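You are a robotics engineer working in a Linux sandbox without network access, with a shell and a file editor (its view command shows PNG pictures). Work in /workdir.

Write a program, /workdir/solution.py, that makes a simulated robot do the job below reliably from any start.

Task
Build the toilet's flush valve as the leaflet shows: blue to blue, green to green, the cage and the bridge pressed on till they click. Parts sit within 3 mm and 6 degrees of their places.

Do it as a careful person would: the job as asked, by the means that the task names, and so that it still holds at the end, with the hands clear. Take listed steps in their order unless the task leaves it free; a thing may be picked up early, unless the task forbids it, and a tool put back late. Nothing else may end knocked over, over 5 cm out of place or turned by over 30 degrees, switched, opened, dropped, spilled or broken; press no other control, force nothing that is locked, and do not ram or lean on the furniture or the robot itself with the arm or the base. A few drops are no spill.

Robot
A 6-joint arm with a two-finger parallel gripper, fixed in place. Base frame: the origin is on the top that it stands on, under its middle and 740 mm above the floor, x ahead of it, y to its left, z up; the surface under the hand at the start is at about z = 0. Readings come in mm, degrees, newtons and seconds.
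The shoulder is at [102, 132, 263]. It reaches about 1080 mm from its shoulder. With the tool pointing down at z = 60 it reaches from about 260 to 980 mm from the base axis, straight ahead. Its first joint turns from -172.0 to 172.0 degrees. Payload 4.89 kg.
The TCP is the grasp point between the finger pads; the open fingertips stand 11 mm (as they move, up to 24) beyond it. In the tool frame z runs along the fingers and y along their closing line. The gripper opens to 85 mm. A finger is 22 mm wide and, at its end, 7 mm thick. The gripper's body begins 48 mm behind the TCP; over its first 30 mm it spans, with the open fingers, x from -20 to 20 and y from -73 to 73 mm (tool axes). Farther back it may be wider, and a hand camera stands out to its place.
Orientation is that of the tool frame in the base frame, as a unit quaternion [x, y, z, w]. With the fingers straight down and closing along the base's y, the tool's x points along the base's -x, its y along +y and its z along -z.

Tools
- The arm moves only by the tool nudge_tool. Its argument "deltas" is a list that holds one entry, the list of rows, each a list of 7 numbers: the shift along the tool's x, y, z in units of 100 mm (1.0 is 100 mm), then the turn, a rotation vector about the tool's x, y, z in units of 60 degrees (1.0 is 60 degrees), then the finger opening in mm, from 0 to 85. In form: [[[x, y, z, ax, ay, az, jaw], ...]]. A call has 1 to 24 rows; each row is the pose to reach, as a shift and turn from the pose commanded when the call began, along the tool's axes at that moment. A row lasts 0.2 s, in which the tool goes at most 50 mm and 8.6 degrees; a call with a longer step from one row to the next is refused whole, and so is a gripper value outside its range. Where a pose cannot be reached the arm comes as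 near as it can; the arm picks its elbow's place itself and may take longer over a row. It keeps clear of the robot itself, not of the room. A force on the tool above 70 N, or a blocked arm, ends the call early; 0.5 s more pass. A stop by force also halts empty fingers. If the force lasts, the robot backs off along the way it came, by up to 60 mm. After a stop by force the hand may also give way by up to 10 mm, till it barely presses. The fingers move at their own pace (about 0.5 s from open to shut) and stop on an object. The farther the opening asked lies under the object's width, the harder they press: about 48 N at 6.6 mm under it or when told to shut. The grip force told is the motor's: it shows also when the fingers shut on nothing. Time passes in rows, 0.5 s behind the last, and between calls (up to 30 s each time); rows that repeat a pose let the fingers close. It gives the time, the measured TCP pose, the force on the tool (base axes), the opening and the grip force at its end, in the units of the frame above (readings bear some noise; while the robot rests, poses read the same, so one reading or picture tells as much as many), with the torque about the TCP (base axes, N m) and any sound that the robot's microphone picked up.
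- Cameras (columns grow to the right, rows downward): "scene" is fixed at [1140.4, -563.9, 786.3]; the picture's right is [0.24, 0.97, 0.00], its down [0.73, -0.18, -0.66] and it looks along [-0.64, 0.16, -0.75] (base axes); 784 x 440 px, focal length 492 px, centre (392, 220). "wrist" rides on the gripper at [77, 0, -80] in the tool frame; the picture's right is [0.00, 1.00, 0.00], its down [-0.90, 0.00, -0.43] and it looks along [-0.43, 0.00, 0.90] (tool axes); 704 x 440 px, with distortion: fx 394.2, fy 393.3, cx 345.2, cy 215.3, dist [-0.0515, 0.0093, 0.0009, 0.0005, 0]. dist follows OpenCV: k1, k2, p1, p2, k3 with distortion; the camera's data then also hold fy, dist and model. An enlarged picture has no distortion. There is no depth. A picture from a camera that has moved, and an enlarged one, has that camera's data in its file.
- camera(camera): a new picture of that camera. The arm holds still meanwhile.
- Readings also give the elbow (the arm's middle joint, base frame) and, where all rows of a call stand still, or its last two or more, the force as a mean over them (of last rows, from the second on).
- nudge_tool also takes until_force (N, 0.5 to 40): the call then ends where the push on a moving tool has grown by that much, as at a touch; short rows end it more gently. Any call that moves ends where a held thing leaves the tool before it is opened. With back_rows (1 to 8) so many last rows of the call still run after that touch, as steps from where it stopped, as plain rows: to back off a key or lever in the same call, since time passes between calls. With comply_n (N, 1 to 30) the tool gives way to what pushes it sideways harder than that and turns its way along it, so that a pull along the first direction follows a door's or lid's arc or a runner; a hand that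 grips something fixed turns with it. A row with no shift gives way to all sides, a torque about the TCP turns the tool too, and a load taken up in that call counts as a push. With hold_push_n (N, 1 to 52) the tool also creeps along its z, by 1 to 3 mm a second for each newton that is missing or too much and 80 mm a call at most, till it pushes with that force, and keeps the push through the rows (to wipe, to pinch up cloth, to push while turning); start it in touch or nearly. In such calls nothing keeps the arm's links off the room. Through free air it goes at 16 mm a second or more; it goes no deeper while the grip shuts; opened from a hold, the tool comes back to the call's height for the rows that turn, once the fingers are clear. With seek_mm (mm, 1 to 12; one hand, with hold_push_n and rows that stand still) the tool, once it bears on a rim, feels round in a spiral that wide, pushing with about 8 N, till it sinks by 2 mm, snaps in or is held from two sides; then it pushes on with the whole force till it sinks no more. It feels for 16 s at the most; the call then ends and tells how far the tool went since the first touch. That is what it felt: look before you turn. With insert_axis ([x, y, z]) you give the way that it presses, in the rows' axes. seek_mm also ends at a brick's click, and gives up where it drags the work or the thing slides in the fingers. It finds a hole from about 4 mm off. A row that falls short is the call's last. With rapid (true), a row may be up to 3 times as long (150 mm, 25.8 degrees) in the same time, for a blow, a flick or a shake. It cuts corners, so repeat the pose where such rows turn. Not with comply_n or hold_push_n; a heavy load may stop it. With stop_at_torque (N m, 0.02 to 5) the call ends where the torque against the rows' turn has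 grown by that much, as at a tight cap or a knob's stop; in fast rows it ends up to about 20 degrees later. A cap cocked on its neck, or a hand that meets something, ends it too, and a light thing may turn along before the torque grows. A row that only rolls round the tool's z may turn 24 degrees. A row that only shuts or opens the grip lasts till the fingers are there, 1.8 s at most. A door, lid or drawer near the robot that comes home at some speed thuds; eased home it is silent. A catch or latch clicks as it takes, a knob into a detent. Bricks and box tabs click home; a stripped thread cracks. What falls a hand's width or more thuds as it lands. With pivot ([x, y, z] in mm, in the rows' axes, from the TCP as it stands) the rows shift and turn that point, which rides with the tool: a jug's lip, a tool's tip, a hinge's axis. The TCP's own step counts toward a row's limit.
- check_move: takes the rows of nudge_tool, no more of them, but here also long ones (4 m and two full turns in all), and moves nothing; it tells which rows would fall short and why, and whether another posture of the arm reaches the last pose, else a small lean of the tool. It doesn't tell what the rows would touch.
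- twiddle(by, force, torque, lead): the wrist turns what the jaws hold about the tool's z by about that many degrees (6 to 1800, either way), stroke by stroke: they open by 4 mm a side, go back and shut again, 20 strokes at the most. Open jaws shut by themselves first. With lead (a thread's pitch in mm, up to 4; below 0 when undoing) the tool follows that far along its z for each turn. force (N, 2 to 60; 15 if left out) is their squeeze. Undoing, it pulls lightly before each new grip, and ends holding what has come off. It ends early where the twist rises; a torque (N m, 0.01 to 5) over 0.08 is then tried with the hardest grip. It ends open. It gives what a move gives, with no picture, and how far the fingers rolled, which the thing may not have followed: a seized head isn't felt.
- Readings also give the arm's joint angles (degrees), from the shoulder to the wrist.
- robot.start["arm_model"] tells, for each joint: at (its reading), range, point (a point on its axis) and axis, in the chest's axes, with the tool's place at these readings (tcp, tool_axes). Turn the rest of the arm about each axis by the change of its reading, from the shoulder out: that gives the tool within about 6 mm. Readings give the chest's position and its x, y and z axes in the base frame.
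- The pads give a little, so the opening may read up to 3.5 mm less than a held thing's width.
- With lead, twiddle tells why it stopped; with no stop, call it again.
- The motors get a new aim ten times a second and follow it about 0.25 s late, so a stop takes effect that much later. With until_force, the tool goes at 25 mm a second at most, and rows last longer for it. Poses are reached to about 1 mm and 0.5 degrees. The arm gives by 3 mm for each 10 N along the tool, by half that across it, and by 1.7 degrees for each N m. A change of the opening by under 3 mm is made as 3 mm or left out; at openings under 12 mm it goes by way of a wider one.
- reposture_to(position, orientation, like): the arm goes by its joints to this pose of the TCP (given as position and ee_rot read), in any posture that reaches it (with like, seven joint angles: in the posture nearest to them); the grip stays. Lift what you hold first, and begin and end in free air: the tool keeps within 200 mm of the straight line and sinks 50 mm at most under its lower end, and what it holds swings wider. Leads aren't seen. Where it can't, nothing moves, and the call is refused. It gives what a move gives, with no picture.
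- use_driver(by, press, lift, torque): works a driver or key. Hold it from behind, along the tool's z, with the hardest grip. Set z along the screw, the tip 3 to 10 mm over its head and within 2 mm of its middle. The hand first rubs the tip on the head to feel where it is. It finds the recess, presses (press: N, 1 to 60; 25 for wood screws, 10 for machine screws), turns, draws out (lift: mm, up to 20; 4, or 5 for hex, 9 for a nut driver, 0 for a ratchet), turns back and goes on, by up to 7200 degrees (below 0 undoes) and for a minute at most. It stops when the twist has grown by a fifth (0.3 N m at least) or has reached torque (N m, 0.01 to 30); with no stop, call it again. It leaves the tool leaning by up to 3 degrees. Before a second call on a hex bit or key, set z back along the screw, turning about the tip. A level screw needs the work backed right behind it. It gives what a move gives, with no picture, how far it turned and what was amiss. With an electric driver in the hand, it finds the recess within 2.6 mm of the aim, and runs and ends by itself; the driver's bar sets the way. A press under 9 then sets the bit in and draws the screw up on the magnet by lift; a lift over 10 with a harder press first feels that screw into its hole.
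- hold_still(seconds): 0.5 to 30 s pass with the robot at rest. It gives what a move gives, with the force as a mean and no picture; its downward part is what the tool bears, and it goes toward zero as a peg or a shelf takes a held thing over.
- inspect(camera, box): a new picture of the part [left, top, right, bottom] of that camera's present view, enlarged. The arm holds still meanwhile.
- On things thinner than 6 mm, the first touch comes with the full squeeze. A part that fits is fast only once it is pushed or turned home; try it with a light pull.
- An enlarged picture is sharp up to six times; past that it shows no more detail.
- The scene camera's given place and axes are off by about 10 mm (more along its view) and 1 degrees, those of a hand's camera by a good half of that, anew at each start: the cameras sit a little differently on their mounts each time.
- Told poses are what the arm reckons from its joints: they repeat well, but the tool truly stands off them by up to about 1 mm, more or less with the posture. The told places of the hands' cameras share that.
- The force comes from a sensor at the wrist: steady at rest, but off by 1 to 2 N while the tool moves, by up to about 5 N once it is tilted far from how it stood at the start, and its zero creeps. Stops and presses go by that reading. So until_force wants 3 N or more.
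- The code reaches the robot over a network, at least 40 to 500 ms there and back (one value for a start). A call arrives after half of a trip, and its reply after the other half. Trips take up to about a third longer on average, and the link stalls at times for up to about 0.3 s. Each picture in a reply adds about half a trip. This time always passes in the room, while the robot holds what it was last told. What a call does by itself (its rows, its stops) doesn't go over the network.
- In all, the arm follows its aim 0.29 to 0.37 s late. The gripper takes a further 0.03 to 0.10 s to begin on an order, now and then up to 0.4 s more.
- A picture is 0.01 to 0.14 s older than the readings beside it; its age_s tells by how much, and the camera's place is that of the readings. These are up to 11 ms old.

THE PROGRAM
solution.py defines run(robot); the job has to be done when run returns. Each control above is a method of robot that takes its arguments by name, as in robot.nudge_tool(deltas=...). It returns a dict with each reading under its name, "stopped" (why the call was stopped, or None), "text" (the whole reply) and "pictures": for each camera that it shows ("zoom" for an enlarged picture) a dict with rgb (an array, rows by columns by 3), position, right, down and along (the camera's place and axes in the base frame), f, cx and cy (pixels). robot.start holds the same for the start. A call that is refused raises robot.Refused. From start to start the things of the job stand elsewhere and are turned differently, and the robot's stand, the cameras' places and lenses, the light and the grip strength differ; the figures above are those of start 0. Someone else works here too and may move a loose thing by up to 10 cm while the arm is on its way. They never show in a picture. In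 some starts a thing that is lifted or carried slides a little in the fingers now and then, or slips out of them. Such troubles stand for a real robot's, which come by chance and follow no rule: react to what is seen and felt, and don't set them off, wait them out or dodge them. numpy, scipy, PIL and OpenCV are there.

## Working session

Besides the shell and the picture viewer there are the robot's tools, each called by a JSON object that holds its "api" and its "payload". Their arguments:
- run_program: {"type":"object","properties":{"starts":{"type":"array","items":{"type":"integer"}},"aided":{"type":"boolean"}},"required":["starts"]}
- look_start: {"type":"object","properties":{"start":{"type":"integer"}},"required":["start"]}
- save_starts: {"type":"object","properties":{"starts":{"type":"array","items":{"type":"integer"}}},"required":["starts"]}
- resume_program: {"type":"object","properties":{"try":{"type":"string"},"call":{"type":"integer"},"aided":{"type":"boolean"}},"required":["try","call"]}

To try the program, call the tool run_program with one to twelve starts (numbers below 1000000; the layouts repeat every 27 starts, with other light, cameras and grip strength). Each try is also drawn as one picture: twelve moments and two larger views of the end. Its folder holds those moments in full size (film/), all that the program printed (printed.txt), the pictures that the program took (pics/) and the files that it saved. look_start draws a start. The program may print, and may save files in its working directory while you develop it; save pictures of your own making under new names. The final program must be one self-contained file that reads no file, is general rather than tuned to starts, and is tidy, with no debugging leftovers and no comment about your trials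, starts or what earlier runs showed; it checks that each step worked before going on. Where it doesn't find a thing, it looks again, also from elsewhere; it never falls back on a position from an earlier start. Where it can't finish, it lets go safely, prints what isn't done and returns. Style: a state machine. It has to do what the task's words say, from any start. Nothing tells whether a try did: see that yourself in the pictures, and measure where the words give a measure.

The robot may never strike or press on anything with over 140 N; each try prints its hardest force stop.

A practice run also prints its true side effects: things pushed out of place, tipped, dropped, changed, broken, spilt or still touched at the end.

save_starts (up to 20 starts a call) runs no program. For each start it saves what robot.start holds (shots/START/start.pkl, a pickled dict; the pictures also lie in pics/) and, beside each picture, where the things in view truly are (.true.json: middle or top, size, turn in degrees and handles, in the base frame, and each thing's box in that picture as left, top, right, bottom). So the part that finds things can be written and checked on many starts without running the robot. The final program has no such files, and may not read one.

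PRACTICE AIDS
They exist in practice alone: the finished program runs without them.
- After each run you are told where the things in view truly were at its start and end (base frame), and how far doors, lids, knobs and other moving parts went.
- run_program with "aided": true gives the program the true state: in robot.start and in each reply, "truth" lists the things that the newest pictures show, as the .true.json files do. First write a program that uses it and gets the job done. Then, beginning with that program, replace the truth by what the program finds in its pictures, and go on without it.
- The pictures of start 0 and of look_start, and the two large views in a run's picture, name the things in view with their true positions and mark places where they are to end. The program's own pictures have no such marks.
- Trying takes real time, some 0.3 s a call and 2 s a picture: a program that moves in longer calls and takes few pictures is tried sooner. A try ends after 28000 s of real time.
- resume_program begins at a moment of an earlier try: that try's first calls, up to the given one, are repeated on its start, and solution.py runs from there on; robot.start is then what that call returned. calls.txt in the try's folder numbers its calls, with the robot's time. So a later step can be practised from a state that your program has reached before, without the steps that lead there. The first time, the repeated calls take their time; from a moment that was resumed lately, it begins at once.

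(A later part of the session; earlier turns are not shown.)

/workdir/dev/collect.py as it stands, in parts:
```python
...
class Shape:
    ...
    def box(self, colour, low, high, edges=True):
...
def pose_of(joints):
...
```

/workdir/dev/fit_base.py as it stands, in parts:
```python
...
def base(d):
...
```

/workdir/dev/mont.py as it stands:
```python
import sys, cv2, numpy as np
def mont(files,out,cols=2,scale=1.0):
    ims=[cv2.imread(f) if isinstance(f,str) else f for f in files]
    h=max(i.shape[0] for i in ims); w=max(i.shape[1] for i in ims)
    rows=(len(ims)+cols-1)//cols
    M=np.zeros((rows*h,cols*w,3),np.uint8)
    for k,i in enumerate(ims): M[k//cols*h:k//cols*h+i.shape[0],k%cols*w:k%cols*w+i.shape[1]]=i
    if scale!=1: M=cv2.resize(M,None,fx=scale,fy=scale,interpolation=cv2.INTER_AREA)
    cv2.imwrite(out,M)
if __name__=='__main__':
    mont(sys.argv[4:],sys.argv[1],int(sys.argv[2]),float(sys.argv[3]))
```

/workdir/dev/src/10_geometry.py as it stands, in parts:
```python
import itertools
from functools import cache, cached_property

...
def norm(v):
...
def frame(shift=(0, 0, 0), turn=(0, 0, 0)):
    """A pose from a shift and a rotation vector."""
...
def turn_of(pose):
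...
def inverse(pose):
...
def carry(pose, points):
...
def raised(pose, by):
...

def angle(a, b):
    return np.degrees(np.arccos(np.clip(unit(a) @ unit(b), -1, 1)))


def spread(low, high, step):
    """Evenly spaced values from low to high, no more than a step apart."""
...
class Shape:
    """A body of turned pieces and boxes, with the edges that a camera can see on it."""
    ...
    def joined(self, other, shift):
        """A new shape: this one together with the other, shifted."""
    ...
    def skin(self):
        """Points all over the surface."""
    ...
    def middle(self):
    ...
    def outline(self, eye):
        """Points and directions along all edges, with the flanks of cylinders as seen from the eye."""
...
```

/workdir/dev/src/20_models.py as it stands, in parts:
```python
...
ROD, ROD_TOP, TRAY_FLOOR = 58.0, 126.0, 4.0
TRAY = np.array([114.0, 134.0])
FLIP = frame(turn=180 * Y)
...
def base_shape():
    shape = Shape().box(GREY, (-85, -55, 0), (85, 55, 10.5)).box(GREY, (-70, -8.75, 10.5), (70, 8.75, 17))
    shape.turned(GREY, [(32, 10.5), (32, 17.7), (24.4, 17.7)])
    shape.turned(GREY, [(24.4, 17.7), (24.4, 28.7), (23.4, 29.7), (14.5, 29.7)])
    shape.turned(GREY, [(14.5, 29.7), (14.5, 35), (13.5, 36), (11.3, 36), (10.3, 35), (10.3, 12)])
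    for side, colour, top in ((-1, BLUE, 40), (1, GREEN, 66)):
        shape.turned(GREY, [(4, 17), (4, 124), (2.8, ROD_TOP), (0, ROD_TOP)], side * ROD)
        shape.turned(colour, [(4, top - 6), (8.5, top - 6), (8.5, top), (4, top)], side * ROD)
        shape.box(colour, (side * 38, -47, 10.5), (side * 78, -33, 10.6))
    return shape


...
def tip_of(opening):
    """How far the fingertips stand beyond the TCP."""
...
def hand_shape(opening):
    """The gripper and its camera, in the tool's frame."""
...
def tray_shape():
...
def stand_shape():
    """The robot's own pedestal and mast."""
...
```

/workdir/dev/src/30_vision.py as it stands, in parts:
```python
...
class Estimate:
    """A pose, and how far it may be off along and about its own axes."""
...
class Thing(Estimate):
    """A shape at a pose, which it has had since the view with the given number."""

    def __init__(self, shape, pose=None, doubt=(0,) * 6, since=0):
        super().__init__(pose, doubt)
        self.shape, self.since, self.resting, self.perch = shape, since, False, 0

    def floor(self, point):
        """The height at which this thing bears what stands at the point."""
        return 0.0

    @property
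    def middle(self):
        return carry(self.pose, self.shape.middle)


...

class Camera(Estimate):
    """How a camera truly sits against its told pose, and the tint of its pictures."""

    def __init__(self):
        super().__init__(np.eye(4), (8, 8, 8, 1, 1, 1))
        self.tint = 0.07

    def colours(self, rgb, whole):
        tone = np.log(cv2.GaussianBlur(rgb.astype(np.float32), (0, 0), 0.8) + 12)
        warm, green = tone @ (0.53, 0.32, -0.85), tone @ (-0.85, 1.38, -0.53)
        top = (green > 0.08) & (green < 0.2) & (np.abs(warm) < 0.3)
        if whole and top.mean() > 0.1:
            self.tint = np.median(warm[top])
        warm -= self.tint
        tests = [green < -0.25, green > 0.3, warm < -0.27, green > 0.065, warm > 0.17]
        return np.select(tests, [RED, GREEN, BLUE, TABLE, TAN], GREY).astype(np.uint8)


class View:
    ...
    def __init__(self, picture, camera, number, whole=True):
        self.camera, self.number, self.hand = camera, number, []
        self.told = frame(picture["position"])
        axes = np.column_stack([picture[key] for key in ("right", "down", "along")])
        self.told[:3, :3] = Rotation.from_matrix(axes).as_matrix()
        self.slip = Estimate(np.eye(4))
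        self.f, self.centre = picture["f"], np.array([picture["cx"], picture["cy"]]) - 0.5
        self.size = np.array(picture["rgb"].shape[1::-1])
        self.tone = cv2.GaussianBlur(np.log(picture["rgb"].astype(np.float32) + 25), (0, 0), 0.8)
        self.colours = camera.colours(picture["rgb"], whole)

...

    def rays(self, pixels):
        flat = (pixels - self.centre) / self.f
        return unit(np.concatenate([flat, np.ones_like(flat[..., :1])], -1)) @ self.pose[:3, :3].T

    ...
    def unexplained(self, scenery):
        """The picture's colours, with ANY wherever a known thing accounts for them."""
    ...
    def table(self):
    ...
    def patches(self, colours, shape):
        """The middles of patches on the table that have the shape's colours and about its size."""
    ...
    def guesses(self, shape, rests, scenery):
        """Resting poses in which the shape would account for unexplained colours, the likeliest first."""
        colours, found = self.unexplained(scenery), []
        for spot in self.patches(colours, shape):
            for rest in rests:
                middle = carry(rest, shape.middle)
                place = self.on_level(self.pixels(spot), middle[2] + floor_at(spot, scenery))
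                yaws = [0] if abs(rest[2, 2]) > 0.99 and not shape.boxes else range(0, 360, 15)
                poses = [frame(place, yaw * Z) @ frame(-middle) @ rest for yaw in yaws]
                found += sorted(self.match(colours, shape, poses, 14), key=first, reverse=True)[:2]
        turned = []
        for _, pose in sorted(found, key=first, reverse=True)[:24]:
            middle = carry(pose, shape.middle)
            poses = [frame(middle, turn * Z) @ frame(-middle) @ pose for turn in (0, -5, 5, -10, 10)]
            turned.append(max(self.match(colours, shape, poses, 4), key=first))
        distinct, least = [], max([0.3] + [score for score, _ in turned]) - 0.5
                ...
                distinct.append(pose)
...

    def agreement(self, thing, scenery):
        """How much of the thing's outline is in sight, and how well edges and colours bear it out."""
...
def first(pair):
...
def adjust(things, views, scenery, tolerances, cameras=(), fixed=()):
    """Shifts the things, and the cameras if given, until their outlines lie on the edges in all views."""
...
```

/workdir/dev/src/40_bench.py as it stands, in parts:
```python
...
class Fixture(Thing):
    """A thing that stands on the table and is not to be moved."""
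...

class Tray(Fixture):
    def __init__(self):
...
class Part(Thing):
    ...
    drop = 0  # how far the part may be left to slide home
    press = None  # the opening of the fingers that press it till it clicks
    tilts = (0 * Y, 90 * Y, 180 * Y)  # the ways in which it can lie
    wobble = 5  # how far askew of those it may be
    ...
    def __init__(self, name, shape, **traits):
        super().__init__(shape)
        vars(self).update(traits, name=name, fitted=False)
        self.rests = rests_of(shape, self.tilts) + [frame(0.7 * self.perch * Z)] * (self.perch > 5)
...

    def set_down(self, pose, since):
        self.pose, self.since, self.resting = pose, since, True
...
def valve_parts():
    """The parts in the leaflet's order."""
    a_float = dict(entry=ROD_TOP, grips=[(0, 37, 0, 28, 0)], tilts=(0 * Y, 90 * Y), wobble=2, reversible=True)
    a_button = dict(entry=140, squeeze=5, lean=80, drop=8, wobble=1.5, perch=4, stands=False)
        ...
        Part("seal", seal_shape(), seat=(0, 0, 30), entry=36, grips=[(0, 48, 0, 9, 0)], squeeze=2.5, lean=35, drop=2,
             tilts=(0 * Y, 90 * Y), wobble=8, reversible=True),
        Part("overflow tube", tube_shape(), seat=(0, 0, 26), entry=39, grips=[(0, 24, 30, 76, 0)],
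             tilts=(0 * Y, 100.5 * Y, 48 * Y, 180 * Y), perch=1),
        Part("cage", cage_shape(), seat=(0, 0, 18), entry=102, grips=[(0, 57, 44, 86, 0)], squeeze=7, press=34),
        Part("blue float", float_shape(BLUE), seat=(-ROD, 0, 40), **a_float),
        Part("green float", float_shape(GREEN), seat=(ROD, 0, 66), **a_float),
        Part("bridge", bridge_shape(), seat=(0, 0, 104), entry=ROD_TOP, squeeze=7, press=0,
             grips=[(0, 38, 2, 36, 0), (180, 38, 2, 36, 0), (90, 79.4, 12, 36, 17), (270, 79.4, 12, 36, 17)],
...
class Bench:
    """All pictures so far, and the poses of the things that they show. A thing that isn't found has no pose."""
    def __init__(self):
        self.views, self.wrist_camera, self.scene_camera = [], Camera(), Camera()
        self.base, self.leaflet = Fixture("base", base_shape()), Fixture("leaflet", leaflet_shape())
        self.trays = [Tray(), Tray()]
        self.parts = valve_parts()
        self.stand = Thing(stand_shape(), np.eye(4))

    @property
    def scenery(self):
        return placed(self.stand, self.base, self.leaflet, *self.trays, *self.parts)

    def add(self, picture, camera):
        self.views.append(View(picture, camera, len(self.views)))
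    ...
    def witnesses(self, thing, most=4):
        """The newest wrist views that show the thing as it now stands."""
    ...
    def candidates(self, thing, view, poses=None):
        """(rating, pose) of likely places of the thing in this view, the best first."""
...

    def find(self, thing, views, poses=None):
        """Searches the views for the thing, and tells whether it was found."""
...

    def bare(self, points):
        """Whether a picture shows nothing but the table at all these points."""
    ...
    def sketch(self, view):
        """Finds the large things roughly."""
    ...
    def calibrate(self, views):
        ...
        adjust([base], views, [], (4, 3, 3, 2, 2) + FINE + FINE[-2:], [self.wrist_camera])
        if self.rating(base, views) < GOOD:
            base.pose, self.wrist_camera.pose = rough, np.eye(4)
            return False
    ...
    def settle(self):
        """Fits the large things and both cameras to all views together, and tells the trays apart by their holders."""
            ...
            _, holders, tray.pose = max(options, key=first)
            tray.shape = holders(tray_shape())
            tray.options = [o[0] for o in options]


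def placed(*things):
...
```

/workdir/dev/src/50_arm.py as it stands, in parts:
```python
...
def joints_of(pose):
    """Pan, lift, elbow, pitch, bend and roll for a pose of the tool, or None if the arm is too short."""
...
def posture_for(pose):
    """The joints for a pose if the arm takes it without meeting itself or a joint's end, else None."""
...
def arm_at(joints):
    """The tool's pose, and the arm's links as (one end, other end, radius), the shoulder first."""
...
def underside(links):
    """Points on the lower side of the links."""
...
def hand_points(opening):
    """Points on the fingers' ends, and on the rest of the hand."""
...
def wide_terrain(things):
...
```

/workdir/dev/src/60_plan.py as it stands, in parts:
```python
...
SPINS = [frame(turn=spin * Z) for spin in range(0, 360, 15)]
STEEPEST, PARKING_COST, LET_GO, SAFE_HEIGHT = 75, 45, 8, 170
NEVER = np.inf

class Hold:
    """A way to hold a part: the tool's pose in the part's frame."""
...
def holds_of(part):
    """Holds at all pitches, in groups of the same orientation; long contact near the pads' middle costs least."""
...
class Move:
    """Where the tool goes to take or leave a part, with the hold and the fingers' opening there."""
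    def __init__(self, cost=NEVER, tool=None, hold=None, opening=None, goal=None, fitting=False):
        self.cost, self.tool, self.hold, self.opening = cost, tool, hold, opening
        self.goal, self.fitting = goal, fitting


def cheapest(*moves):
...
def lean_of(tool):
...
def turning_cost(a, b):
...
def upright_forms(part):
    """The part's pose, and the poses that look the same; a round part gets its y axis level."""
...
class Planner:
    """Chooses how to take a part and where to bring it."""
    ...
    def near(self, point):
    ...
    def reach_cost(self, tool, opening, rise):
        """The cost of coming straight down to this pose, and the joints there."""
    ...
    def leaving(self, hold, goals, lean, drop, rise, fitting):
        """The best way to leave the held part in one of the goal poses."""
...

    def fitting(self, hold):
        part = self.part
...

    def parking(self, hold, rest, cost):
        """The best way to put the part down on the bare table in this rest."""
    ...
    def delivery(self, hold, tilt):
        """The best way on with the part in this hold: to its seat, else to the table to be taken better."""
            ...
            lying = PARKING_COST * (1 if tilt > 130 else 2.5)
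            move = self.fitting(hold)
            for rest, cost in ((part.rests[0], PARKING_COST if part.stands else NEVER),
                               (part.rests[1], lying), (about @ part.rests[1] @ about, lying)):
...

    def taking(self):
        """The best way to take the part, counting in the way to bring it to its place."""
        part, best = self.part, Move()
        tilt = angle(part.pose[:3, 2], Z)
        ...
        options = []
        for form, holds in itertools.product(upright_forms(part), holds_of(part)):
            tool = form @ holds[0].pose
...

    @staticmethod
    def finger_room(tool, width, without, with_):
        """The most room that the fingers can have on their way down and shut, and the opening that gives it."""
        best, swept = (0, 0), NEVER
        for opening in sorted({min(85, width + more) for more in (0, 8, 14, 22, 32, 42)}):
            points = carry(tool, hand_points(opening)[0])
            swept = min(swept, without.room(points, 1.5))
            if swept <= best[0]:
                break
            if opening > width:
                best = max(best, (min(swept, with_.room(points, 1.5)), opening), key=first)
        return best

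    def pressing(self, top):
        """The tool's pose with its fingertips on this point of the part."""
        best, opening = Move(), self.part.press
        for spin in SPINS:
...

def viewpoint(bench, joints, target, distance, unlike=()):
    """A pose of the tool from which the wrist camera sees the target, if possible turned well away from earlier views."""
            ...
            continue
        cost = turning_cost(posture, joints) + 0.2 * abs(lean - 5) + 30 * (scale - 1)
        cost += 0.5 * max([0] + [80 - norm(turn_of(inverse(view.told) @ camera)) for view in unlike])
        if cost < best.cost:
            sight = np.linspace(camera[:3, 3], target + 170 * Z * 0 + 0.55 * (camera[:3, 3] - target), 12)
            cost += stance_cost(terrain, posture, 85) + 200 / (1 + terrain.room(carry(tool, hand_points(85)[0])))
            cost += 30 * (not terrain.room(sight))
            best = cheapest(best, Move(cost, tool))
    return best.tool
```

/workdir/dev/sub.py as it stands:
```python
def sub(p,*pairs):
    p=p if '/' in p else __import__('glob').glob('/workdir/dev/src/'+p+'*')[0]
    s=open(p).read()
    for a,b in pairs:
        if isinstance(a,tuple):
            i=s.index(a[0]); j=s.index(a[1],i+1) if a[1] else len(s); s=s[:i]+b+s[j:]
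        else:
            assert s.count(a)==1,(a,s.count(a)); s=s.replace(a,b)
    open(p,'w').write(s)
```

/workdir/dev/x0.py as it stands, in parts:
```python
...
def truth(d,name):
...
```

```bash
cd /workdir; cat > tmp/e.py <<'E'
exec(open('/workdir/dev/sub.py').read())
sub('10',("import itertools\n","import copy\nimport itertools\nfrom collections import Counter\n"),
 ('''def angle(a, b):''','''def turned_about(point, turn):
    return frame(point, turn) @ frame(-point)


def angle(a, b):'''))
sub('30',('''        self.shape, self.since, self.resting, self.perch = shape, since, False, 0
''','''        self.shape, self.since, self.seen = shape, since, None
        self.resting, self.perch = False, 0
'''),
 ('''    """A shape at a pose, which it has had since the view with the given number."""''',
  '''    """A shape at a pose, which it has had since one numbered view and was last seen to have in another."""'''),
 ('''            poses = [frame(middle, turn * Z) @ frame(-middle) @ pose for turn in (0, -5, 5, -10, 10)]''',
  '''            poses = [turned_about(middle, turn * Z) @ pose for turn in (0, -5, 5, -10, 10)]'''))
sub('40',
 ('''class Tray(Fixture):''','''class Base(Fixture):
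    """The valve's base, with all that is fitted to it."""

    def __init__(self):
        super().__init__("base", base_shape())

    def floor(self, point):
        return PLATE[2] * (np.abs(carry(inverse(self.pose), point)[:2]) < PLATE[:2]).all()


class Tray(Fixture):'''),
 ('''Fixture("base", base_shape()), Fixture("leaflet"''','''Base(), Fixture("leaflet"'''),
 ('''    press = None  # the opening of the fingers that press it till it clicks
''','''    press = 0  # the opening of the fingers when they press it down
    clicks = False  # whether it has to be pressed till it clicks
'''),
 ('''vars(self).update(traits, name=name, fitted=False)''','''vars(self).update(traits, name=name)'''),
 ('''    def set_down(self, pose, since):''','''    @property
    def height(self):
        return 2 * self.shape.middle[2]

    def set_down(self, pose, since):'''),
 ('''tilts=(0 * Y, 90 * Y), wobble=2, reversible=True)''','''press=14, tilts=(0 * Y, 90 * Y), wobble=2,
                   reversible=True)'''),
 ('''             tilts=(0 * Y, 90 * Y), wobble=8, reversible=True),''','''             press=32, tilts=(0 * Y, 90 * Y), wobble=8, reversible=True),'''),
 ('''grips=[(0, 24, 30, 76, 0)],''','''grips=[(0, 24, 30, 76, 0)], press=16,'''),
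 ('''squeeze=7, press=34),''','''squeeze=7, press=34,
             clicks=True),'''),
 ('''squeeze=7, press=0,''','''squeeze=7, clicks=True,'''),
 ('''        self.parts = valve_parts()
''','''        self.parts = valve_parts()  # those that are yet to be fitted
'''),
 (('''    def find(self''','''    def bare('''),'''    def choose(self, thing, found, witnesses):
        """Gives the thing that one of the candidate poses which its witnesses bear out best, if they do at all."""
        best = (GOOD, None)
        for _, thing.pose in sorted(found, key=first, reverse=True)[:6]:
            views = witnesses or self.witnesses(thing)
            adjust([thing], views, self.scenery, (2, 2) + FINE)
            best = max(best, (self.rating(thing, views), thing.pose), key=first)
        thing.pose = best[1]

    def find(self, thing, views, poses=None):
        """Searches the views for the thing."""
        found = [pair for view in views for pair in self.candidates(thing, view, poses)]
        self.choose(thing, found, views if len(views) == 1 else None)
        thing.seen = None if thing.pose is None else views[-1].number

    def track(self, thing, view):
        """Refits the thing with a new view; older views count for as long as they agree with it."""
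        older = [other for other in self.witnesses(thing) if other is not view]
        found = self.candidates(thing, view, [thing.pose])
        if thing in self.parts or found[0][0] < GOOD:
            found += self.candidates(thing, view)
        rating, pose = max(found, key=first)
        if rating < GOOD:
            thing.pose = thing.pose if thing in self.trays else None
            return
        if thing is not self.base:
            self.choose(thing, found, older + [view])
        if (thing is self.base or thing.pose is None or self.rating(thing, [view]) < rating - 0.06
                or self.rating(thing, older) < GOOD):
            thing.pose, thing.since = pose, view.number
        thing.seen = view.number

    def review(self, view, focus, held=None):
        """Checks what a new view shows, refits the thing in focus, and looks out for what is missing."""
        for thing in placed(self.base, *self.trays, *self.parts):
            share, mark = view.agreement(thing, self.scenery)
            if thing is focus and share > 0.2 or share > 0.6 and mark < GOOD and view.is_near(thing):
                self.track(thing, view)
        for thing in (self.base, *self.parts):
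            if thing.pose is None and thing is not held:
                thing.since = view.number
                self.find(thing, [view])

    def foresee(self, thing, tool, hand):
        """The share of the thing that the wrist camera would see with the tool and the hand's things at this pose."""
        view = copy.copy(self.views[-1])
        view.told, view.hand = tool @ CAMERA, hand
        return view.outline(thing, self.scenery)[2]

    def between_fingers(self, hold, view, tool):
        """The held part as the view shows it, or None. It may have slid along the pads and swung between them."""
        closing = np.abs(hold.pose[:3, 1])
        doubt = np.r_[4 - 3.5 * closing, 1 + 6 * closing] * (1, 1, 1, 1, 1, bool(hold.part.shape.boxes))
        thing, expected = Thing(hold.part.shape, doubt=doubt), tool @ inverse(hold.pose)
        pads, best = carry(tool, (tip_of(hold.width) - 10) * Z), (GOOD - 0.1, None)
        for slide, swing in itertools.product((0, 5, 10), (0, -9, 9, -18, 18)):
            thing.pose = frame(-slide * Z) @ turned_about(pads, swing * tool[:3, 1]) @ expected
            adjust([thing], [view], [], (3, 2.5, 2, 2) + FINE + FINE[-2:])
            change = inverse(expected) @ thing.pose
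            rating = view.agreement(thing, [])[1] - 0.004 * norm(change[:3, 3]) - 0.002 * norm(turn_of(change))
            best = max(best, (rating, thing.pose), key=first)
        thing.pose = best[1]
        return None if thing.pose is None else thing

    def on_valve(self, part, view):
        """Fits the part on its way down the valve; its pose against its seat, or None if it isn't there."""
        seat = self.base.pose @ frame(part.seat)
        part.resting, part.doubt = False, (2, 2, 5, 3, 3, 2 * bool(part.shape.boxes))
        poses = [raised(seat, height) for height in spread(0, part.entry - part.seat[2], 5)]
        rating, part.pose = self.candidates(part, view, poses)[0]
        if rating < GOOD - 0.1:
            part.set_down(None, view.number)
            return None
        return inverse(seat) @ part.pose

    def join(self, part):
        """Makes a fitted part a piece of the base."""
        self.parts.remove(part)
        self.base.shape = self.base.shape.joined(part.shape, part.seat)

'''),
 ('''        if self.rating(base, views) < GOOD:
            base.pose''','''        if min(self.rating(base, [view]) for view in views) < GOOD:
            base.pose'''),
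 ('''            tray.options = [o[0] for o in options]
''',''))
sub('30',('''    def rays(self, pixels):''','''    def is_near(self, thing):
        return norm(thing.middle - self.pose[:3, 3]) < 480

    def rays(self, pixels):'''))
sub('20',("TRAY = np.array([114.0, 134.0])","PLATE, TRAY = np.array([85, 55, 10.5]), np.array([114.0, 134.0])"),
 ("shape = Shape().box(GREY, (-85, -55, 0), (85, 55, 10.5))","shape = Shape().box(GREY, PLATE * (-1, -1, 0), PLATE)"))
sub('60',
 ('''        self.goal, self.fitting = goal, fitting
''','''        self.goal, self.fitting = goal, fitting  # the pose in which the part is left, and whether that is its seat
'''),
 (('''    def fitting(self''','''    def parking('''),'''    def seats(self):
        seat = self.bench.base.pose @ frame(self.part.seat)
        return [seat] if self.part.shape.boxes else [seat @ spin for spin in SPINS]

    def fitting(self, hold, goals, lean):
        part = self.part
        return self.leaving(hold, goals, lean, part.drop, part.entry - part.seat[2] + 20, True)

'''),
 ('''            move = self.fitting(hold)
''','''            move = self.fitting(hold, self.seats(), part.lean)
'''),
 ('''    def taking(self):
        """The best way to take the part, counting in the way to bring it to its place."""
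''','''    def amended(self, move, hold, tilt):
        """The same delivery with the hold and the valve as they are now; another one if that no longer works."""
        if move.fitting:
            seat = min(self.seats(), key=lambda seat: norm(turn_of(inverse(seat) @ move.goal)))
            same = self.fitting(hold, [seat], self.part.lean + 10)
        else:
            same = self.leaving(hold, [move.goal], 100, 6, 70, False)
        return same if same.cost < NEVER else self.delivery(hold, tilt)

    def taking(self, choice=None):
        """The best way to take the part, counting in the way to bring it to its place."""
'''),
 ("itertools.product(upright_forms(part), holds_of(part)):","itertools.product(upright_forms(part), choice or holds_of(part)):"),
 (('''    def pressing(self''','''def viewpoint('''),'''    def pressing(self):
        """The best pose of the tool with its fingertips on top of the seated part."""
        part, best = self.part, Move()
        top = self.bench.base.pose @ frame(part.seat + part.height * Z)
        for spin in SPINS:
            tool = top @ spin @ FLIP @ frame(-tip_of(part.press) * Z)
            room = self.near(top[:3, 3]).room(carry(tool, hand_points(part.press)[0]), 1)
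            cost, joints = self.reach_cost(tool, part.press, 40)
            if room and cost < NEVER:
                best = cheapest(best, Move(cost + 30 / room + turning_cost(joints, self.joints), tool))
        return best


'''),
 ("target + 170 * Z * 0 + 0.55","target + 0.55"),
 ('''def viewpoint(bench, joints, target, distance, unlike=()):''','''def viewpoint(bench, joints, target, distance, slant=5, unlike=()):'''),
 ("0.2 * abs(lean - 5)","0.2 * abs(lean - slant)"),
 ('''    return best.tool
''','''    return best.tool


def ascent(pose, rise):
    """Joints on the way straight up; where the arm is too short for that, it draws in."""
    way = [joints_of(pose)]
    for height in spread(0, max(rise, 0), 20)[1:]:
        joints = joints_of(raised(pose, height))
        if joints is None or joints[2] < LOWEST_JOINTS[2] - 2:
            break
        way.append(joints)
    while arm_at(way[-1])[0][2, 3] < pose[2, 3] + rise - 1 and way[-1][1] > 0:
        way.append(way[-1] + (0, -2, 2, 0, 0, 0))
    return way


def swing(start, goal):
    """Joints on the way from one posture to another, about a row apart."""
    fine = np.linspace(start, goal, 61)
    poses = [arm_at(joints)[0] for joints in fine]
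    rows = np.cumsum([0] + [length_in_rows(inverse(a) @ b, STRIDE) + 1e-6 for a, b in zip(poses, poses[1:])])
    return [start + (goal - start) * t for t in np.interp(spread(0, rows[-1], 0.95), rows, np.linspace(0, 1, 61))]


def length_in_rows(way, stride):
    return max(norm(way[:3, 3]) / stride, norm(turn_of(way)) / TURN)


def route(terrain, start, goal, points, heights):
    """Poses from start to goal: up, across and down, at the first height that leaves room for these points of the tool."""
    def clear(joints):
        tool, links = arm_at(joints)
        hand = carry(tool, points)
        return hand[:, 2].min() > LOOSE_HEIGHT - 10 and terrain.room(hand) > 16 and terrain.room(underside(links[2:])) > 8

    for height in heights:
        up, down = (ascent(end, height - carry(end, points)[:, 2].min()) for end in (start, goal))
        across = swing(up[-1], down[-1])
        if all(map(clear, across)):
            break
    return [arm_at(joints)[0] for joints in up[1:] + across + down[::-1]]
'''),
 ('''STEEPEST, PARKING_COST, LET_GO, SAFE_HEIGHT = 75, 45, 8, 170
''','''STEEPEST, PARKING_COST, LET_GO = 75, 45, 8
LOOSE_HEIGHT, SAFE_HEIGHT = 105, 170  # above all loose things, and above the valve
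STRIDE, TURN = 44, 6.5  # the most in one row
'''))
E
python3 tmp/e.py
cat > dev/src/70_hand.py <<'E'
# ---------------------------------------------------------------- moving

def between(start, goal, stride):
    """Poses along the straight way to the goal, a row apart."""
    way = inverse(start) @ goal
    count = int(length_in_rows(way, stride)) + 1
    return [start @ frame(way[:3, 3] * k / count, turn_of(way) * k / count) for k in range(1, count + 1)]


class Hand:
    """The robot's moves, and what it last reported."""

    def __init__(self, robot):
        self.robot, self.opening, self.clicked = robot, 85, False
        self.note(robot.start)

    def note(self, reply):
        self.clicked |= "snap" in str(reply.get("heard"))
        if "position" in reply:
            self.pose = frame(reply["position"], Rotation.from_quat(reply["ee_rot"]).as_rotvec(degrees=True))
            self.joints, self.width = np.delete(reply["joint angles"], 2), reply["grip_width"]
        return reply

    def picture(self):
        """An undistorted picture of the wrist camera, whose place also tells the tool's pose most exactly."""
        picture = self.note(self.robot.inspect(camera="wrist", box=[0, 0, 704, 440]))["pictures"]["zoom"]
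        self.pose = pose_of(picture) @ inverse(CAMERA)
        return picture

    def scene(self):
        return self.note(self.robot.camera(camera="scene"))["pictures"]["scene"]

    def rows(self, poses, **options):
        """One call through these poses; tells whether it ran to its end."""
        ways = [inverse(self.pose) @ pose for pose in poses]
        rows = [np.r_[way[:3, 3] / 100, turn_of(way) / 60, self.opening].tolist() for way in ways]
        return not self.note(self.robot.nudge_tool(deltas=[rows], **options))["stopped"]

    def follow(self, poses, **options):
        """Goes through the poses; tells whether it came to the last one."""
        while poses:
            lead = between(self.pose, poses[0], STRIDE + 4)[:-1]
            chunk, poses = (lead + poses)[:20], (lead + poses)[20:]
            if not self.rows(chunk + chunk[-1:], **options) or norm(self.pose[:3, 3] - chunk[-1][:3, 3]) > 20:
                return False
        return True

    def feel(self, goal, force=7):
        """Goes slowly to the goal, unless it meets something."""
        return self.follow(between(self.pose, goal, 5), until_force=force)

    def rise(self, by, stride=15):
        return self.follow([arm_at(joints)[0] for joints in ascent(self.pose, by, stride)])

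    def grip(self, opening):
        self.opening = opening
        self.rows([self.pose] * 3)

    def push(self, force):
        self.rows([self.pose] * 7, hold_push_n=force)

    def seek(self):
        """Feels round on a rim for the way down."""
        self.rows([self.pose] * 3, hold_push_n=8, seek_mm=4, insert_axis=(-self.pose[2, :3]).tolist())

    def unfold(self, pan):
        """Goes by the joints to a posture high above the table."""
        joints = np.array([pan, 5, 85, 90, 90, np.clip(self.joints[5], -150, 150)])
        pose = arm_at(joints)[0]
        self.note(self.robot.reposture_to(position=pose[:3, 3].tolist(), like=np.insert(joints, 2, 0).tolist(),
                                          orientation=Rotation.from_matrix(pose[:3, :3]).as_quat().tolist()))
E
cat > tmp/e.py <<'E'
exec(open('/workdir/dev/sub.py').read())
sub('60',("def ascent(pose, rise):","def ascent(pose, rise, stride=20):"),("spread(0, max(rise, 0), 20)[1:]","spread(0, max(rise, 0), stride)[1:]"))
sub('30',('''        self.told = frame(picture["position"])
        axes = np.column_stack([picture[key] for key in ("right", "down", "along")])
        self.told[:3, :3] = Rotation.from_matrix(axes).as_matrix()
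        self.slip = Estimate(np.eye(4))
''','''        self.told, self.slip = pose_of(picture), Estimate(np.eye(4))
'''),('''class Camera(Estimate):''','''def pose_of(picture):
    axes = np.column_stack([picture[key] for key in ("right", "down", "along")])
    return frame(picture["position"], Rotation.from_matrix(axes).as_rotvec(degrees=True))


class Camera(Estimate):'''))
E
python3 tmp/e.py; cat > tmp/a.py <<'E'
exec(open('/workdir/dev/lib.py').read())
print(arm_at(np.array([0,5,85,90,90,0.]))[0]); print(joints_of(frame((447.5,18.1,279.7),180*Y)))
for p in valve_parts(): print(p.name,p.height,p.shape.radius)
E
python3 tmp/a.py
```

```text
[[ -1.     0.     0.   589.04]
 [  0.     1.     0.   134.  ]
 [  0.     0.    -1.   444.38]
 [  0.     0.     0.     1.  ]]
[-17.53 -13.04 126.38 113.35  90.   -17.53]
seal 9.0 24.418230894149563
overflow tube 76.0 39.56008088970496
cage 86.0 51.60485262960435
blue float 28.0 23.237883231219946
green float 28.0 23.237883231219946
bridge 36.01 76.61057384591241
blue button 35.0 21.636390257758542
green button 35.0 19.377564346429093
```

```bash
cd /workdir; cat > dev/src/80_job.py <<'E'
# ---------------------------------------------------------------- the job

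VISITS = dict(decide=50, search=30, align=24, scan=4)  # how often a state may come up for one part, if not 8 times
PUSHES = (26, 38, 50)


class Job:
    """A state machine: each state is a method that returns the next state, or None at the end."""

    def __init__(self, robot):
        self.hand, self.bench, self.visits = Hand(robot), Bench(), Counter()
        self.grasping, self.move = Move(), Move()  # the last grasp, and the grasp or delivery under way
        self.hold, self.tilt, self.on_valve = None, 0, False
        self.failures, self.leads, self.unclicked = [], [], []

    def run(self):
        state = self.survey
        while state:
            self.visits[state.__name__] += 1
            if self.visits[state.__name__] > VISITS.get(state.__name__, 8):
                state = self.give_up
            try:
                state = state()
            except self.hand.robot.Refused:
                state = None if state == self.give_up else self.recover
            if state and self.hold and not self.hand.gripping:
                state = self.slipped
        undone = [f"the {part.name} is not fitted" for part in self.bench.parts]
        undone += [f"the {part.name} did not click" for part in self.unclicked]
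        print("Not done: " + "; ".join(undone) if undone else "The valve is built.")

    # ---- states

    def survey(self):
        """Finds the large things with the scene camera, moving the arm aside if it hides some."""
        self.bench = bench = Bench()
        bench.sketch(bench.add(self.hand.scene(), bench.scene_camera))
        if posture_for(self.hand.pose) is None or self.hand.joints[0] < -100:
            self.hand.unfold()
        wanted = [bench.base] if self.visits["survey"] > 2 else [bench.base, bench.leaflet, *bench.trays]
        if placed(*wanted) == wanted:
            return self.calibrate
        self.step_aside(self.visits["survey"])
        return self.survey

    def calibrate(self):
        views = []
        for _ in range(3):
            if not self.travel(viewpoint(self.bench, self.hand.joints, self.bench.base.middle, 300, unlike=views)):
                return self.recover
            views.append(self.picture())
        return self.take_stock if self.bench.calibrate(views) else self.survey

    def take_stock(self):
        """Looks into the trays and finds the parts, the most striking ones first."""
        bench = self.bench
        for tray in placed(*bench.trays):
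            if self.travel(viewpoint(bench, self.hand.joints, tray.middle, 340)):
                self.picture()
        bench.settle()
        for part in sorted(bench.parts, key=lambda part: (GREY in part.shape.colours, -part.height)):
            bench.find(part, bench.views[-3:])
        return self.decide

    def decide(self):
        """Picks the next step from what is known."""
        if not self.bench.settled:
            return self.survey
        if not self.bench.parts:
            return self.finish
        if self.bench.base.pose is None:
            return self.search
        if self.hold or self.on_valve:
            return self.bring if self.hold else self.check
        if self.part.pose is None:
            return self.search
        self.move = self.planner().taking()
        if self.move.cost < NEVER:
            return self.approach
        self.leads = [self.part.middle]
        return self.search

    def search(self):
        """Looks with the wrist camera at the next place where the valve or the part may be."""
        sought = self.sought
        if not self.leads:
            return self.scan
        if self.travel(viewpoint(self.bench, self.hand.joints, self.leads.pop(0), 370, unlike=self.bench.views[-1:])):
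            self.look(sought)
        if sought.pose is not None:
            self.leads = []
        return self.decide

    def scan(self):
        """Gathers places to search: what the scene camera shows of the kind, and the surroundings of the trays."""
        bench, sought = self.bench, self.sought
        self.step_aside(self.visits["scan"])
        view = bench.add(self.hand.scene(), bench.scene_camera)
        spots = [carry(pose, sought.shape.middle) for _, pose in bench.candidates(sought, view)[:3]]
        spots += [thing.middle for thing in placed(bench.base, *bench.trays)]
        spots += view.patches(view.unexplained(bench.scenery), sought.shape)
        for spot in spots:
            if all(norm(spot - lead) > 110 for lead in self.leads):
                self.leads.append(spot)
        return self.search

    def approach(self):
        """Looks at the part from just above it, and amends the plan to what it sees."""
        part, expected = self.part, self.part.middle
        self.hand.opening = self.move.opening
        if not self.travel(self.lookout(part, 0.55, LOOSE_HEIGHT)):
            return self.recover
        self.look(part)
        if part.pose is None or self.bench.base.pose is None or norm(part.middle - expected) > 15:
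            self.leads = [expected] * (part.pose is None)
            return self.decide
        planner = self.planner()
        same = planner.taking([[self.move.hold]])
        self.move = same if same.cost < self.move.cost + 12 else planner.taking()
        return self.grasp if self.move.cost < NEVER else self.decide

    def grasp(self):
        hand, part, move = self.hand, self.part, self.move
        hand.opening = move.opening
        if self.come_down(move.tool, LOOSE_HEIGHT) < 2.5:
            hand.grip(move.hold.width - part.squeeze)
            if hand.gripping and abs(hand.width - move.hold.width) < 4:
                self.grasping, self.hold, self.tilt = move, move.hold, angle(part.pose[:3, 2], Z)
                part.set_down(None, len(self.bench.views))
                hand.clicked = False
                return self.decide if self.rise_to(LOOSE_HEIGHT, 9) else self.recover
            hand.grip(move.opening)
        return self.recover

    def bring(self):
        """Carries the part to its seat, or to a bare place where it can be taken better."""
        self.move = self.planner().delivery(self.hold, self.tilt)
        if self.move.cost == NEVER:
            self.failures += [self.grasping.tool] * 2
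            self.move = self.grasping
            return self.put_back
        lookout = self.lookout(self.bench.base, 0.35 * self.move.fitting, self.headway)
        return self.align if self.travel(lookout) else self.recover

    def align(self):
        """Looks at the held part and the valve together, until the part stands right over its place."""
        planned = self.move
        self.look(self.bench.base if planned.fitting else None)
        if self.bench.base.pose is None:
            self.leads = [planned.goal[:3, 3]]
            return self.decide
        self.move = self.planner().amended(planned, self.hold, self.tilt)
        if self.move.cost == NEVER or norm(self.move.goal[:3, 3] - planned.goal[:3, 3]) > 15:
            return self.decide
        way = inverse(self.hand.pose) @ self.gate
        if norm(way[:3, 3]) < 30 and norm(turn_of(way)) < 5 or not self.move.fitting:
            return self.insert
        return self.align if self.come_down(self.gate, self.headway) < 25 else self.recover

    def insert(self):
        hand, gate = self.hand, self.gate
        if not self.move.fitting:
            return self.release if self.come_down(raised(self.move.tool, -1), self.headway) < 6 else self.recover
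        hand.follow(between(hand.pose, gate, 5) + [gate] + between(gate, raised(self.move.tool, -1), 3.5), until_force=6)
        return self.release if self.way_left < 3 else self.stuck

    def stuck(self):
        """The part has met something: it backs off for another look, and every other time feels for the way first."""
        hand = self.hand
        if self.visits["stuck"] % 2 == 0:
            hand.seek()
            hand.follow(between(hand.pose, raised(hand.pose, -self.way_left - 1), 3.5), until_force=6)
            if self.way_left < 3:
                return self.release
            self.failures.append(self.move.tool)
        hand.rise(self.gate[2, 3] + 8 - hand.pose[2, 3], 8)
        return self.decide if self.visits["stuck"] % 4 == 0 else self.align

    def release(self):
        self.on_valve = self.move.fitting
        self.let_go(self.move.goal, self.move.opening)
        return self.press if self.on_valve and self.part.clicks and not self.hand.clicked else self.decide

    def put_back(self):
        """Sets the part down where it was taken from."""
        self.come_down(self.grasping.tool, LOOSE_HEIGHT)
        self.let_go(self.hand.pose @ inverse(self.hold.pose), self.grasping.opening)
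        return self.decide

    def check(self):
        """Looks whether the part sits on its seat."""
        bench, part = self.bench, self.part
        part.pose = bench.base.pose @ frame(part.seat)
        unlike = bench.views[-1:] * (self.visits["check"] > 1)
        if not self.travel(viewpoint(bench, self.hand.joints, part.middle, 220, -12, unlike, part)):
            return self.recover
        self.leads = [part.middle]
        view = self.look(bench.base)
        off = None if bench.base.pose is None else bench.on_valve(part, view)
        if off is None:
            self.on_valve = bench.base.pose is None or self.visits["check"] % 2 == 1
            return self.decide
        straight = norm(off[:2, 3]) < 3 and angle(off[:3, 2], Z) < 6
        pressed = self.visits["press"] >= 3
        if straight and off[2, 3] < 2.5 and (self.hand.clicked or pressed or not part.clicks):
            return self.tick_off
        self.on_valve = straight and not pressed
        return self.press if self.on_valve else self.decide

    def press(self):
        """Pushes the part down from above: gently, or harder and harder until it clicks."""
        hand, part = self.hand, self.part
        self.move = self.planner().pressing()
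        if self.move.cost == NEVER:
            return self.decide
        hand.opening = part.press
        if self.come_down(raised(self.move.tool, -2), self.headway) < 6 and part.clicks:
            for force in PUSHES:
                if not hand.clicked:
                    hand.push(force)
        hand.rise(35)
        return self.decide

    def tick_off(self):
        if self.part.clicks and not self.hand.clicked:
            self.unclicked.append(self.part)
        self.bench.join(self.part)
        self.on_valve, self.failures, self.leads = False, [], []
        self.visits.clear()
        return self.decide

    def slipped(self):
        """The part has left the fingers: it is on the valve or somewhere below the hand."""
        place, base = carry(self.hand.pose @ inverse(self.hold.pose), self.part.shape.middle), self.bench.base
        self.on_valve = base.pose is not None and norm((place - base.middle)[:2]) < 90
        self.leads = [place * (1, 1, 0)]
        self.let_go(None, min(85, self.hold.width + LET_GO))
        return self.decide

    def recover(self):
        """After a move that failed, the hand goes up, and the pose that it aimed at is shunned if that happens again."""
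        self.failures += [self.move.tool] * (self.move.cost < NEVER)
        if not self.rise_to(SAFE_HEIGHT) or self.visits["recover"] % 4 == 0:
            self.hand.unfold()
        return self.decide

    def give_up(self):
        if self.hold:
            self.put_back()
        return self.finish()

    def finish(self):
        self.rise_to(SAFE_HEIGHT + 60)

    # ---- what the states share

    @property
    def part(self):
        return self.bench.parts[0]

    @property
    def sought(self):
        return self.bench.base if self.bench.base.pose is None else self.part

    @property
    def headway(self):
        """The height from which the hand comes down on the valve."""
        return self.bench.base.shape.skin[:, 2].max() + 20

    @property
    def gate(self):
        """The tool's pose with the part just above where it meets the valve."""
        return raised(self.move.goal, self.part.entry - self.part.seat[2] + 6) @ self.hold.pose

    @property
    def way_left(self):
        return self.hand.pose[2, 3] - self.move.tool[2, 3]

    def planner(self):
        return Planner(self.bench, self.part, self.hand.joints, self.failures[1:])

    def things_in_hand(self, tool):
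        things = [Thing(hand_shape(round(self.hold.width if self.hold else self.hand.opening)), tool)]
        return things + ([Thing(self.part.shape, tool @ inverse(self.hold.pose))] if self.hold else [])

    def points(self):
        """Points of the hand and its load, in the tool's frame."""
        return np.vstack([carry(thing.pose, thing.shape.skin[::3]) for thing in self.things_in_hand(np.eye(4))])

    def picture(self):
        view = self.bench.add(self.hand.picture(), self.bench.wrist_camera)
        view.hand = self.things_in_hand(self.hand.pose)
        return view

    def look(self, focus):
        """Takes a picture and brings up to date what is known of the hold and of the bench."""
        view = self.picture()
        if self.hold:
            self.hold = self.bench.between_fingers(self.hold, view)
            view.hand = self.things_in_hand(self.hand.pose)
        self.bench.review(view, focus, self.part if self.hold or self.on_valve else None)
        return view

    def above(self, tool, height):
        """The pose over this one at which hand and load are that high."""
        return arm_at(ascent(tool, height - carry(tool, self.points())[:, 2].min())[-1])[0]

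    def lookout(self, thing, enough, height):
        """A pose over the planned one, drawn back along the fingers if the camera needs that to see enough of the thing."""
        terrain, options = wide_terrain(self.bench.scenery), []
        for back in (0, 50, 100, 150):
            pose = self.move.tool @ frame(-back * Z)
            if back == 0 or posture_for(pose) is not None:
                pose = self.above(pose, height)
                if back == 0 or terrain.room(carry(pose, self.points())) > 16:
                    share = self.bench.foresee(thing, pose, self.things_in_hand(pose))
                    options.append((min(share, enough) - back / 2000, pose))
        return max(options, key=first)[1]

    def travel(self, goal):
        """Goes over all that is in the way, and high if something tall isn't found; tells whether it came there."""
        if goal is None:
            return False
        bench = self.bench
        heights = (310,) if bench.leaflet.pose is None or bench.base.pose is None else (0, SAFE_HEIGHT, 230, 310)
        return self.hand.follow(route(wide_terrain(bench.scenery), self.hand.pose, goal, self.points(), heights))

    def come_down(self, tool, height):
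        """Goes over the pose and feels its way down to it; how far from it the tool stays."""
        way = inverse(self.hand.pose) @ tool
        beside = norm((self.hand.pose - tool)[:2, 3]) > 20 or norm(turn_of(way)) > 12
        if not beside or self.travel(self.above(tool, height)):
            way = ascent(tool, self.hand.pose[2, 3] - tool[2, 3], 5)
            self.hand.follow([arm_at(joints)[0] for joints in way[-1:] + way[::-1]], until_force=7)
        return norm((self.hand.pose - tool)[:3, 3])

    def rise_to(self, height, stride=15):
        return self.hand.rise(height - carry(self.hand.pose, self.points())[:, 2].min(), stride)

    def let_go(self, pose, opening):
        self.hold = None
        self.part.set_down(pose, len(self.bench.views))
        self.hand.grip(opening)
        self.rise_to(self.headway if self.on_valve else LOOSE_HEIGHT)

    def step_aside(self, count):
        """Swings the arm out of the scene camera's way, to one side or the other."""
        x, y, _ = self.bench.views[0].told[:3, 3]
        pans = sorted(np.degrees(np.arctan2(y, x)) + np.array([-75, 55]), key=abs)
        self.travel(arm_at(drawn_in(pans[(count - 1) % 2], self.hand.joints[5]))[0])


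def run(robot):
    Job(robot).run()
E
cat > tmp/e.py <<'E'
exec(open('/workdir/dev/sub.py').read())
sub('70',('''            self.joints, self.width = np.delete(reply["joint angles"], 2), reply["grip_width"]
''','''            self.joints = np.delete(reply["joint angles"], 2)
            self.width, self.gripping = reply["grip_width"], reply["grip_force"] > 0.8
'''),
 (('''    def feel(''','''    def rise('''),''),
 ('''        return self.follow([arm_at(joints)[0] for joints in ascent(self.pose, by, stride)])''',
  '''        return self.follow([arm_at(joints)[0] for joints in ascent(self.pose, by, stride)[1:]])'''),
 (('''    def unfold(''',None),'''    def unfold(self):
        """Goes by the joints to a posture high above the table, clear of the robot's own mast."""
        joints = drawn_in(self.joints[0], self.joints[5])
        pose = arm_at(joints)[0]
        self.note(self.robot.reposture_to(position=pose[:3, 3].tolist(), like=np.insert(joints, 2, 0).tolist(),
                                          orientation=Rotation.from_matrix(pose[:3, :3]).as_quat().tolist()))
'''))
sub('50',('''BOWL = ''','''def drawn_in(pan, roll):
    """A posture with the hand high and near the robot."""
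    return np.array([np.clip(pan, -88, 140), -8, 108, 100, 90, np.clip(roll, -150, 150)])


BOWL = '''))
sub('30',('''        self.shape, self.since, self.seen = shape, since, None
        self.resting, self.perch = False, 0
''','''        self.shape, self.since, self.resting, self.perch = shape, since, False, 0

    def set_down(self, pose, since):
        self.pose, self.since = pose, since
'''),
 ('''    """A shape at a pose, which it has had since one numbered view and was last seen to have in another."""''',
  '''    """A shape at a pose, which it has had since the view with the given number."""'''))
sub('40',('''        thing.seen = None if thing.pose is None else views[-1].number
''',''),
 (('''    def track(''','''    def foresee('''),'''    def track(self, thing, view, share):
        """Refits the thing with a new view that shows this share of it; older views count while they agree."""
        older, least = [other for other in self.witnesses(thing) if other is not view], GOOD * share / (share + 0.15)
        found = self.candidates(thing, view, [thing.pose])
        if thing in self.parts or found[0][0] < least:
            found += self.candidates(thing, view)
        rating, pose = max(found, key=first)
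        if rating < least:
            thing.pose = thing.pose if thing in self.trays else None
            return
        if thing is not self.base:
            self.choose(thing, found, older + [view])
        if (thing is self.base or thing.pose is None or self.rating(thing, [view]) < rating - 0.06
                or self.rating(thing, older) < GOOD):
            thing.pose, thing.since = pose, view.number

    def review(self, view, focus, ignored):
        """Checks what a new view shows, refits the thing in focus, and looks out for what is missing."""
        for thing in placed(self.base, *self.trays, *self.parts):
            share, mark = view.agreement(thing, self.scenery)
            doubtful = share > 0.6 and mark < GOOD and view.is_near(thing) and thing is not ignored
            if doubtful or thing is focus and share > 0.2:
                self.track(thing, view, share)
        for thing in (self.base, *self.parts):
            if thing.pose is None and thing is not ignored:
                thing.set_down(None, view.number)
                self.find(thing, [view])

'''),
 (('''    def between_fingers(''','''    def on_valve('''),'''    @staticmethod
    def between_fingers(hold, view):
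        """The hold as the view shows it: the part may have slid along the pads and swung between them."""
        (hand, held), view.hand = view.hand, view.hand[:1]
        tool, expected, closing = hand.pose, held.pose, np.abs(hold.pose[:3, 1])
        held.doubt = np.r_[4 - 3.5 * closing, 1 + 6 * closing] * (1, 1, 1, 1, 1, bool(held.shape.boxes))
        pads, best = carry(tool, (tip_of(hold.width) - 10) * Z), (GOOD - 0.1, expected)
        for slide, swing in itertools.product((0, 5, 10), (0, -9, 9, -18, 18)):
            held.pose = frame(-slide * Z) @ turned_about(pads, swing * tool[:3, 1]) @ expected
            adjust([held], [view], [], (3, 2.5, 2, 2) + FINE + FINE[-2:])
            change = inverse(expected) @ held.pose
            rating = view.agreement(held, [])[1] - 0.004 * norm(change[:3, 3]) - 0.002 * norm(turn_of(change))
            best = max(best, (rating, held.pose), key=first)
        return Hold(hold.part, inverse(best[1]) @ tool, hold.width)

'''),
 ('''        self.stand = Thing(stand_shape(), np.eye(4))
''','''        self.stand, self.settled = Thing(stand_shape(), np.eye(4)), False
'''),
 ('''            tray.shape = holders(tray_shape())
''','''            tray.shape = holders(tray_shape())
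        self.settled = True
'''),
 ('''        view = copy.copy(self.views[-1])
''','''        view = copy.copy([view for view in self.views if view.camera is self.wrist_camera][-1])
'''))
sub('60',("slant=5, unlike=()):","slant=5, unlike=(), subject=None):"),
 ('''            cost += 30 * (not terrain.room(sight))
''','''            cost += 30 * (not terrain.room(sight))
            if subject and cost < best.cost:
                cost += 40 * (1 - bench.foresee(subject, tool, [Thing(hand_shape(subject.press), tool)]))
'''))
E
python3 tmp/e.py
cat > dev/tail.py <<'E'


# ---- dev wrapper
import pickle, time, traceback
class Tap:
    def __init__(s, robot):
        s.r, s.log, s.Refused, s.truth, s.t = robot, [], robot.Refused, {}, 0
        s.start = s.keep('start', {}, robot.start)
    def keep(s, name, kw, reply):
        reply = dict(reply); s.t = reply.get('time_s', s.t)
        for t in reply.get('truth') or []: s.truth[t['name']] = t
        pics = {k: dict(p, rgb=cv2.imencode('.png', np.ascontiguousarray(p['rgb']))[1]) for k, p in (reply.get('pictures') or {}).items() if name in ('inspect', 'camera')}
        s.log.append((name, kw, dict(reply, pictures=pics))); reply.pop('truth', None)
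        if reply.get('stopped') or reply.get('heard'): TRACE.append(f"      #{len(s.log)-1} {str(reply.get('stopped'))[:90]} | {reply.get('heard')} F{reply.get('ft_force')}")
        return reply
    def __getattr__(s, name):
        def call(**kw):
            try: return s.keep(name, kw, getattr(s.r, name)(**kw))
            except s.Refused as e:
                s.log.append((name, kw, 'refused ' + str(e))); TRACE.append('      REFUSED ' + name + ' ' + str(e)[:200]); raise
        return call
TRACE, SNAPS = [], []
STATES = 'survey calibrate take_stock decide search scan approach grasp bring align insert stuck release put_back check press tick_off slipped recover give_up finish'.split()
def traced(name, fn):
    def state(self):
        tap = self.hand.robot; c0 = time.process_time(); i = len(TRACE); TRACE.append(name)
        try: return fn(self)
        finally:
            b = self.bench; m = self.move; h = self.hand
            TRACE[i] = (f"{tap.t:6.1f} #{len(tap.log)-1} v{len(b.views)-1} {name} [{b.parts[0].name if b.parts else ''}] cpu{time.process_time()-c0:.0f} at {np.round(h.pose[:3,3],1).tolist()} w{h.width}"
                + (f" cost{m.cost:.0f} lean{lean_of(m.tool):.0f} open{m.opening} {'fit' if m.fitting else ''}" if m.tool is not None and name in ('decide','approach','bring','align') else ''))
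            SNAPS.append(dict(state=name, call=len(tap.log)-1, view=len(b.views)-1, base=b.base.pose, parts={p.name: p.pose for p in b.parts}, cam=b.wrist_camera.pose, scam=b.scene_camera.pose, trays=[t.pose for t in b.trays], leaflet=b.leaflet.pose,
                hold=self.hold and self.hold.pose, tool=m.tool, goal=m.goal, hand=h.pose))
    state.__name__ = name
    return state
for _n in STATES: setattr(Job, _n, traced(_n, getattr(Job, _n)))
_on = Bench.on_valve
def _on_valve(self, part, view):
    off = _on(self, part, view); TRACE.append('      off ' + ('none' if off is None else f"{np.round(off[:3,3],1).tolist()} tilt{angle(off[:3,2],Z):.1f} r{self.rating(part,[view]):.2f} base{self.rating(self.base,[view]):.2f}")); return off
Bench.on_valve = _on_valve
_bf = Bench.between_fingers
def _between(hold, view):
    new = _bf(hold, view); d = hold.pose @ inverse(new.pose); a = view.agreement(Thing(hold.part.shape, view.hand[0].pose @ inverse(new.pose)), [])
    TRACE.append(f"      held {np.round(d[:3,3],1).tolist()} {np.round(turn_of(d),1).tolist()} share{a[0]:.2f} mark{a[1]:.2f}"); return new
Bench.between_fingers = staticmethod(_between)
_tr = Bench.track
def _track(self, thing, view, share):
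    old = thing.middle; _tr(self, thing, view, share)
    TRACE.append(f"      track {thing.name} share{share:.2f} " + ('LOST' if thing.pose is None else f"{np.round(thing.middle-old,1).tolist()} mark{view.agreement(thing,self.scenery)[1]:.2f}{' fresh' if thing.since==view.number else ''}"))
Bench.track = _track
def run(robot):
    tap = Tap(robot); job = Job(tap)
    try: job.run()
    except Exception as e:
        TRACE.append(traceback.format_exc()); print('CRASH', repr(e)[:200])
    finally:
        open('trace.txt', 'w').write('\n'.join(TRACE) + '\n'); pickle.dump((tap.log, SNAPS), open('log.pkl', 'wb'))
    return job
E
cat > dev/build.sh <<'E'
#!/bin/sh
# dev/build.sh [final]
cd /workdir; python3 - "$1" <<'P'
import glob,sys
s='\n\n'.join(open(f).read().strip('\n')+'\n' for f in sorted(glob.glob('dev/src/*.py')))
if sys.argv[1]!='final': s+=open('dev/tail.py').read()
open('solution.py','w').write(s); compile(s,'s','exec'); print(len(s.splitlines()),'lines')
P
E
chmod +x dev/build.sh; dev/build.sh; python3 -m pyflakes solution.py 2>&1 | head
```

```text
1791 lines
python3.13: No module named pyflakes
```

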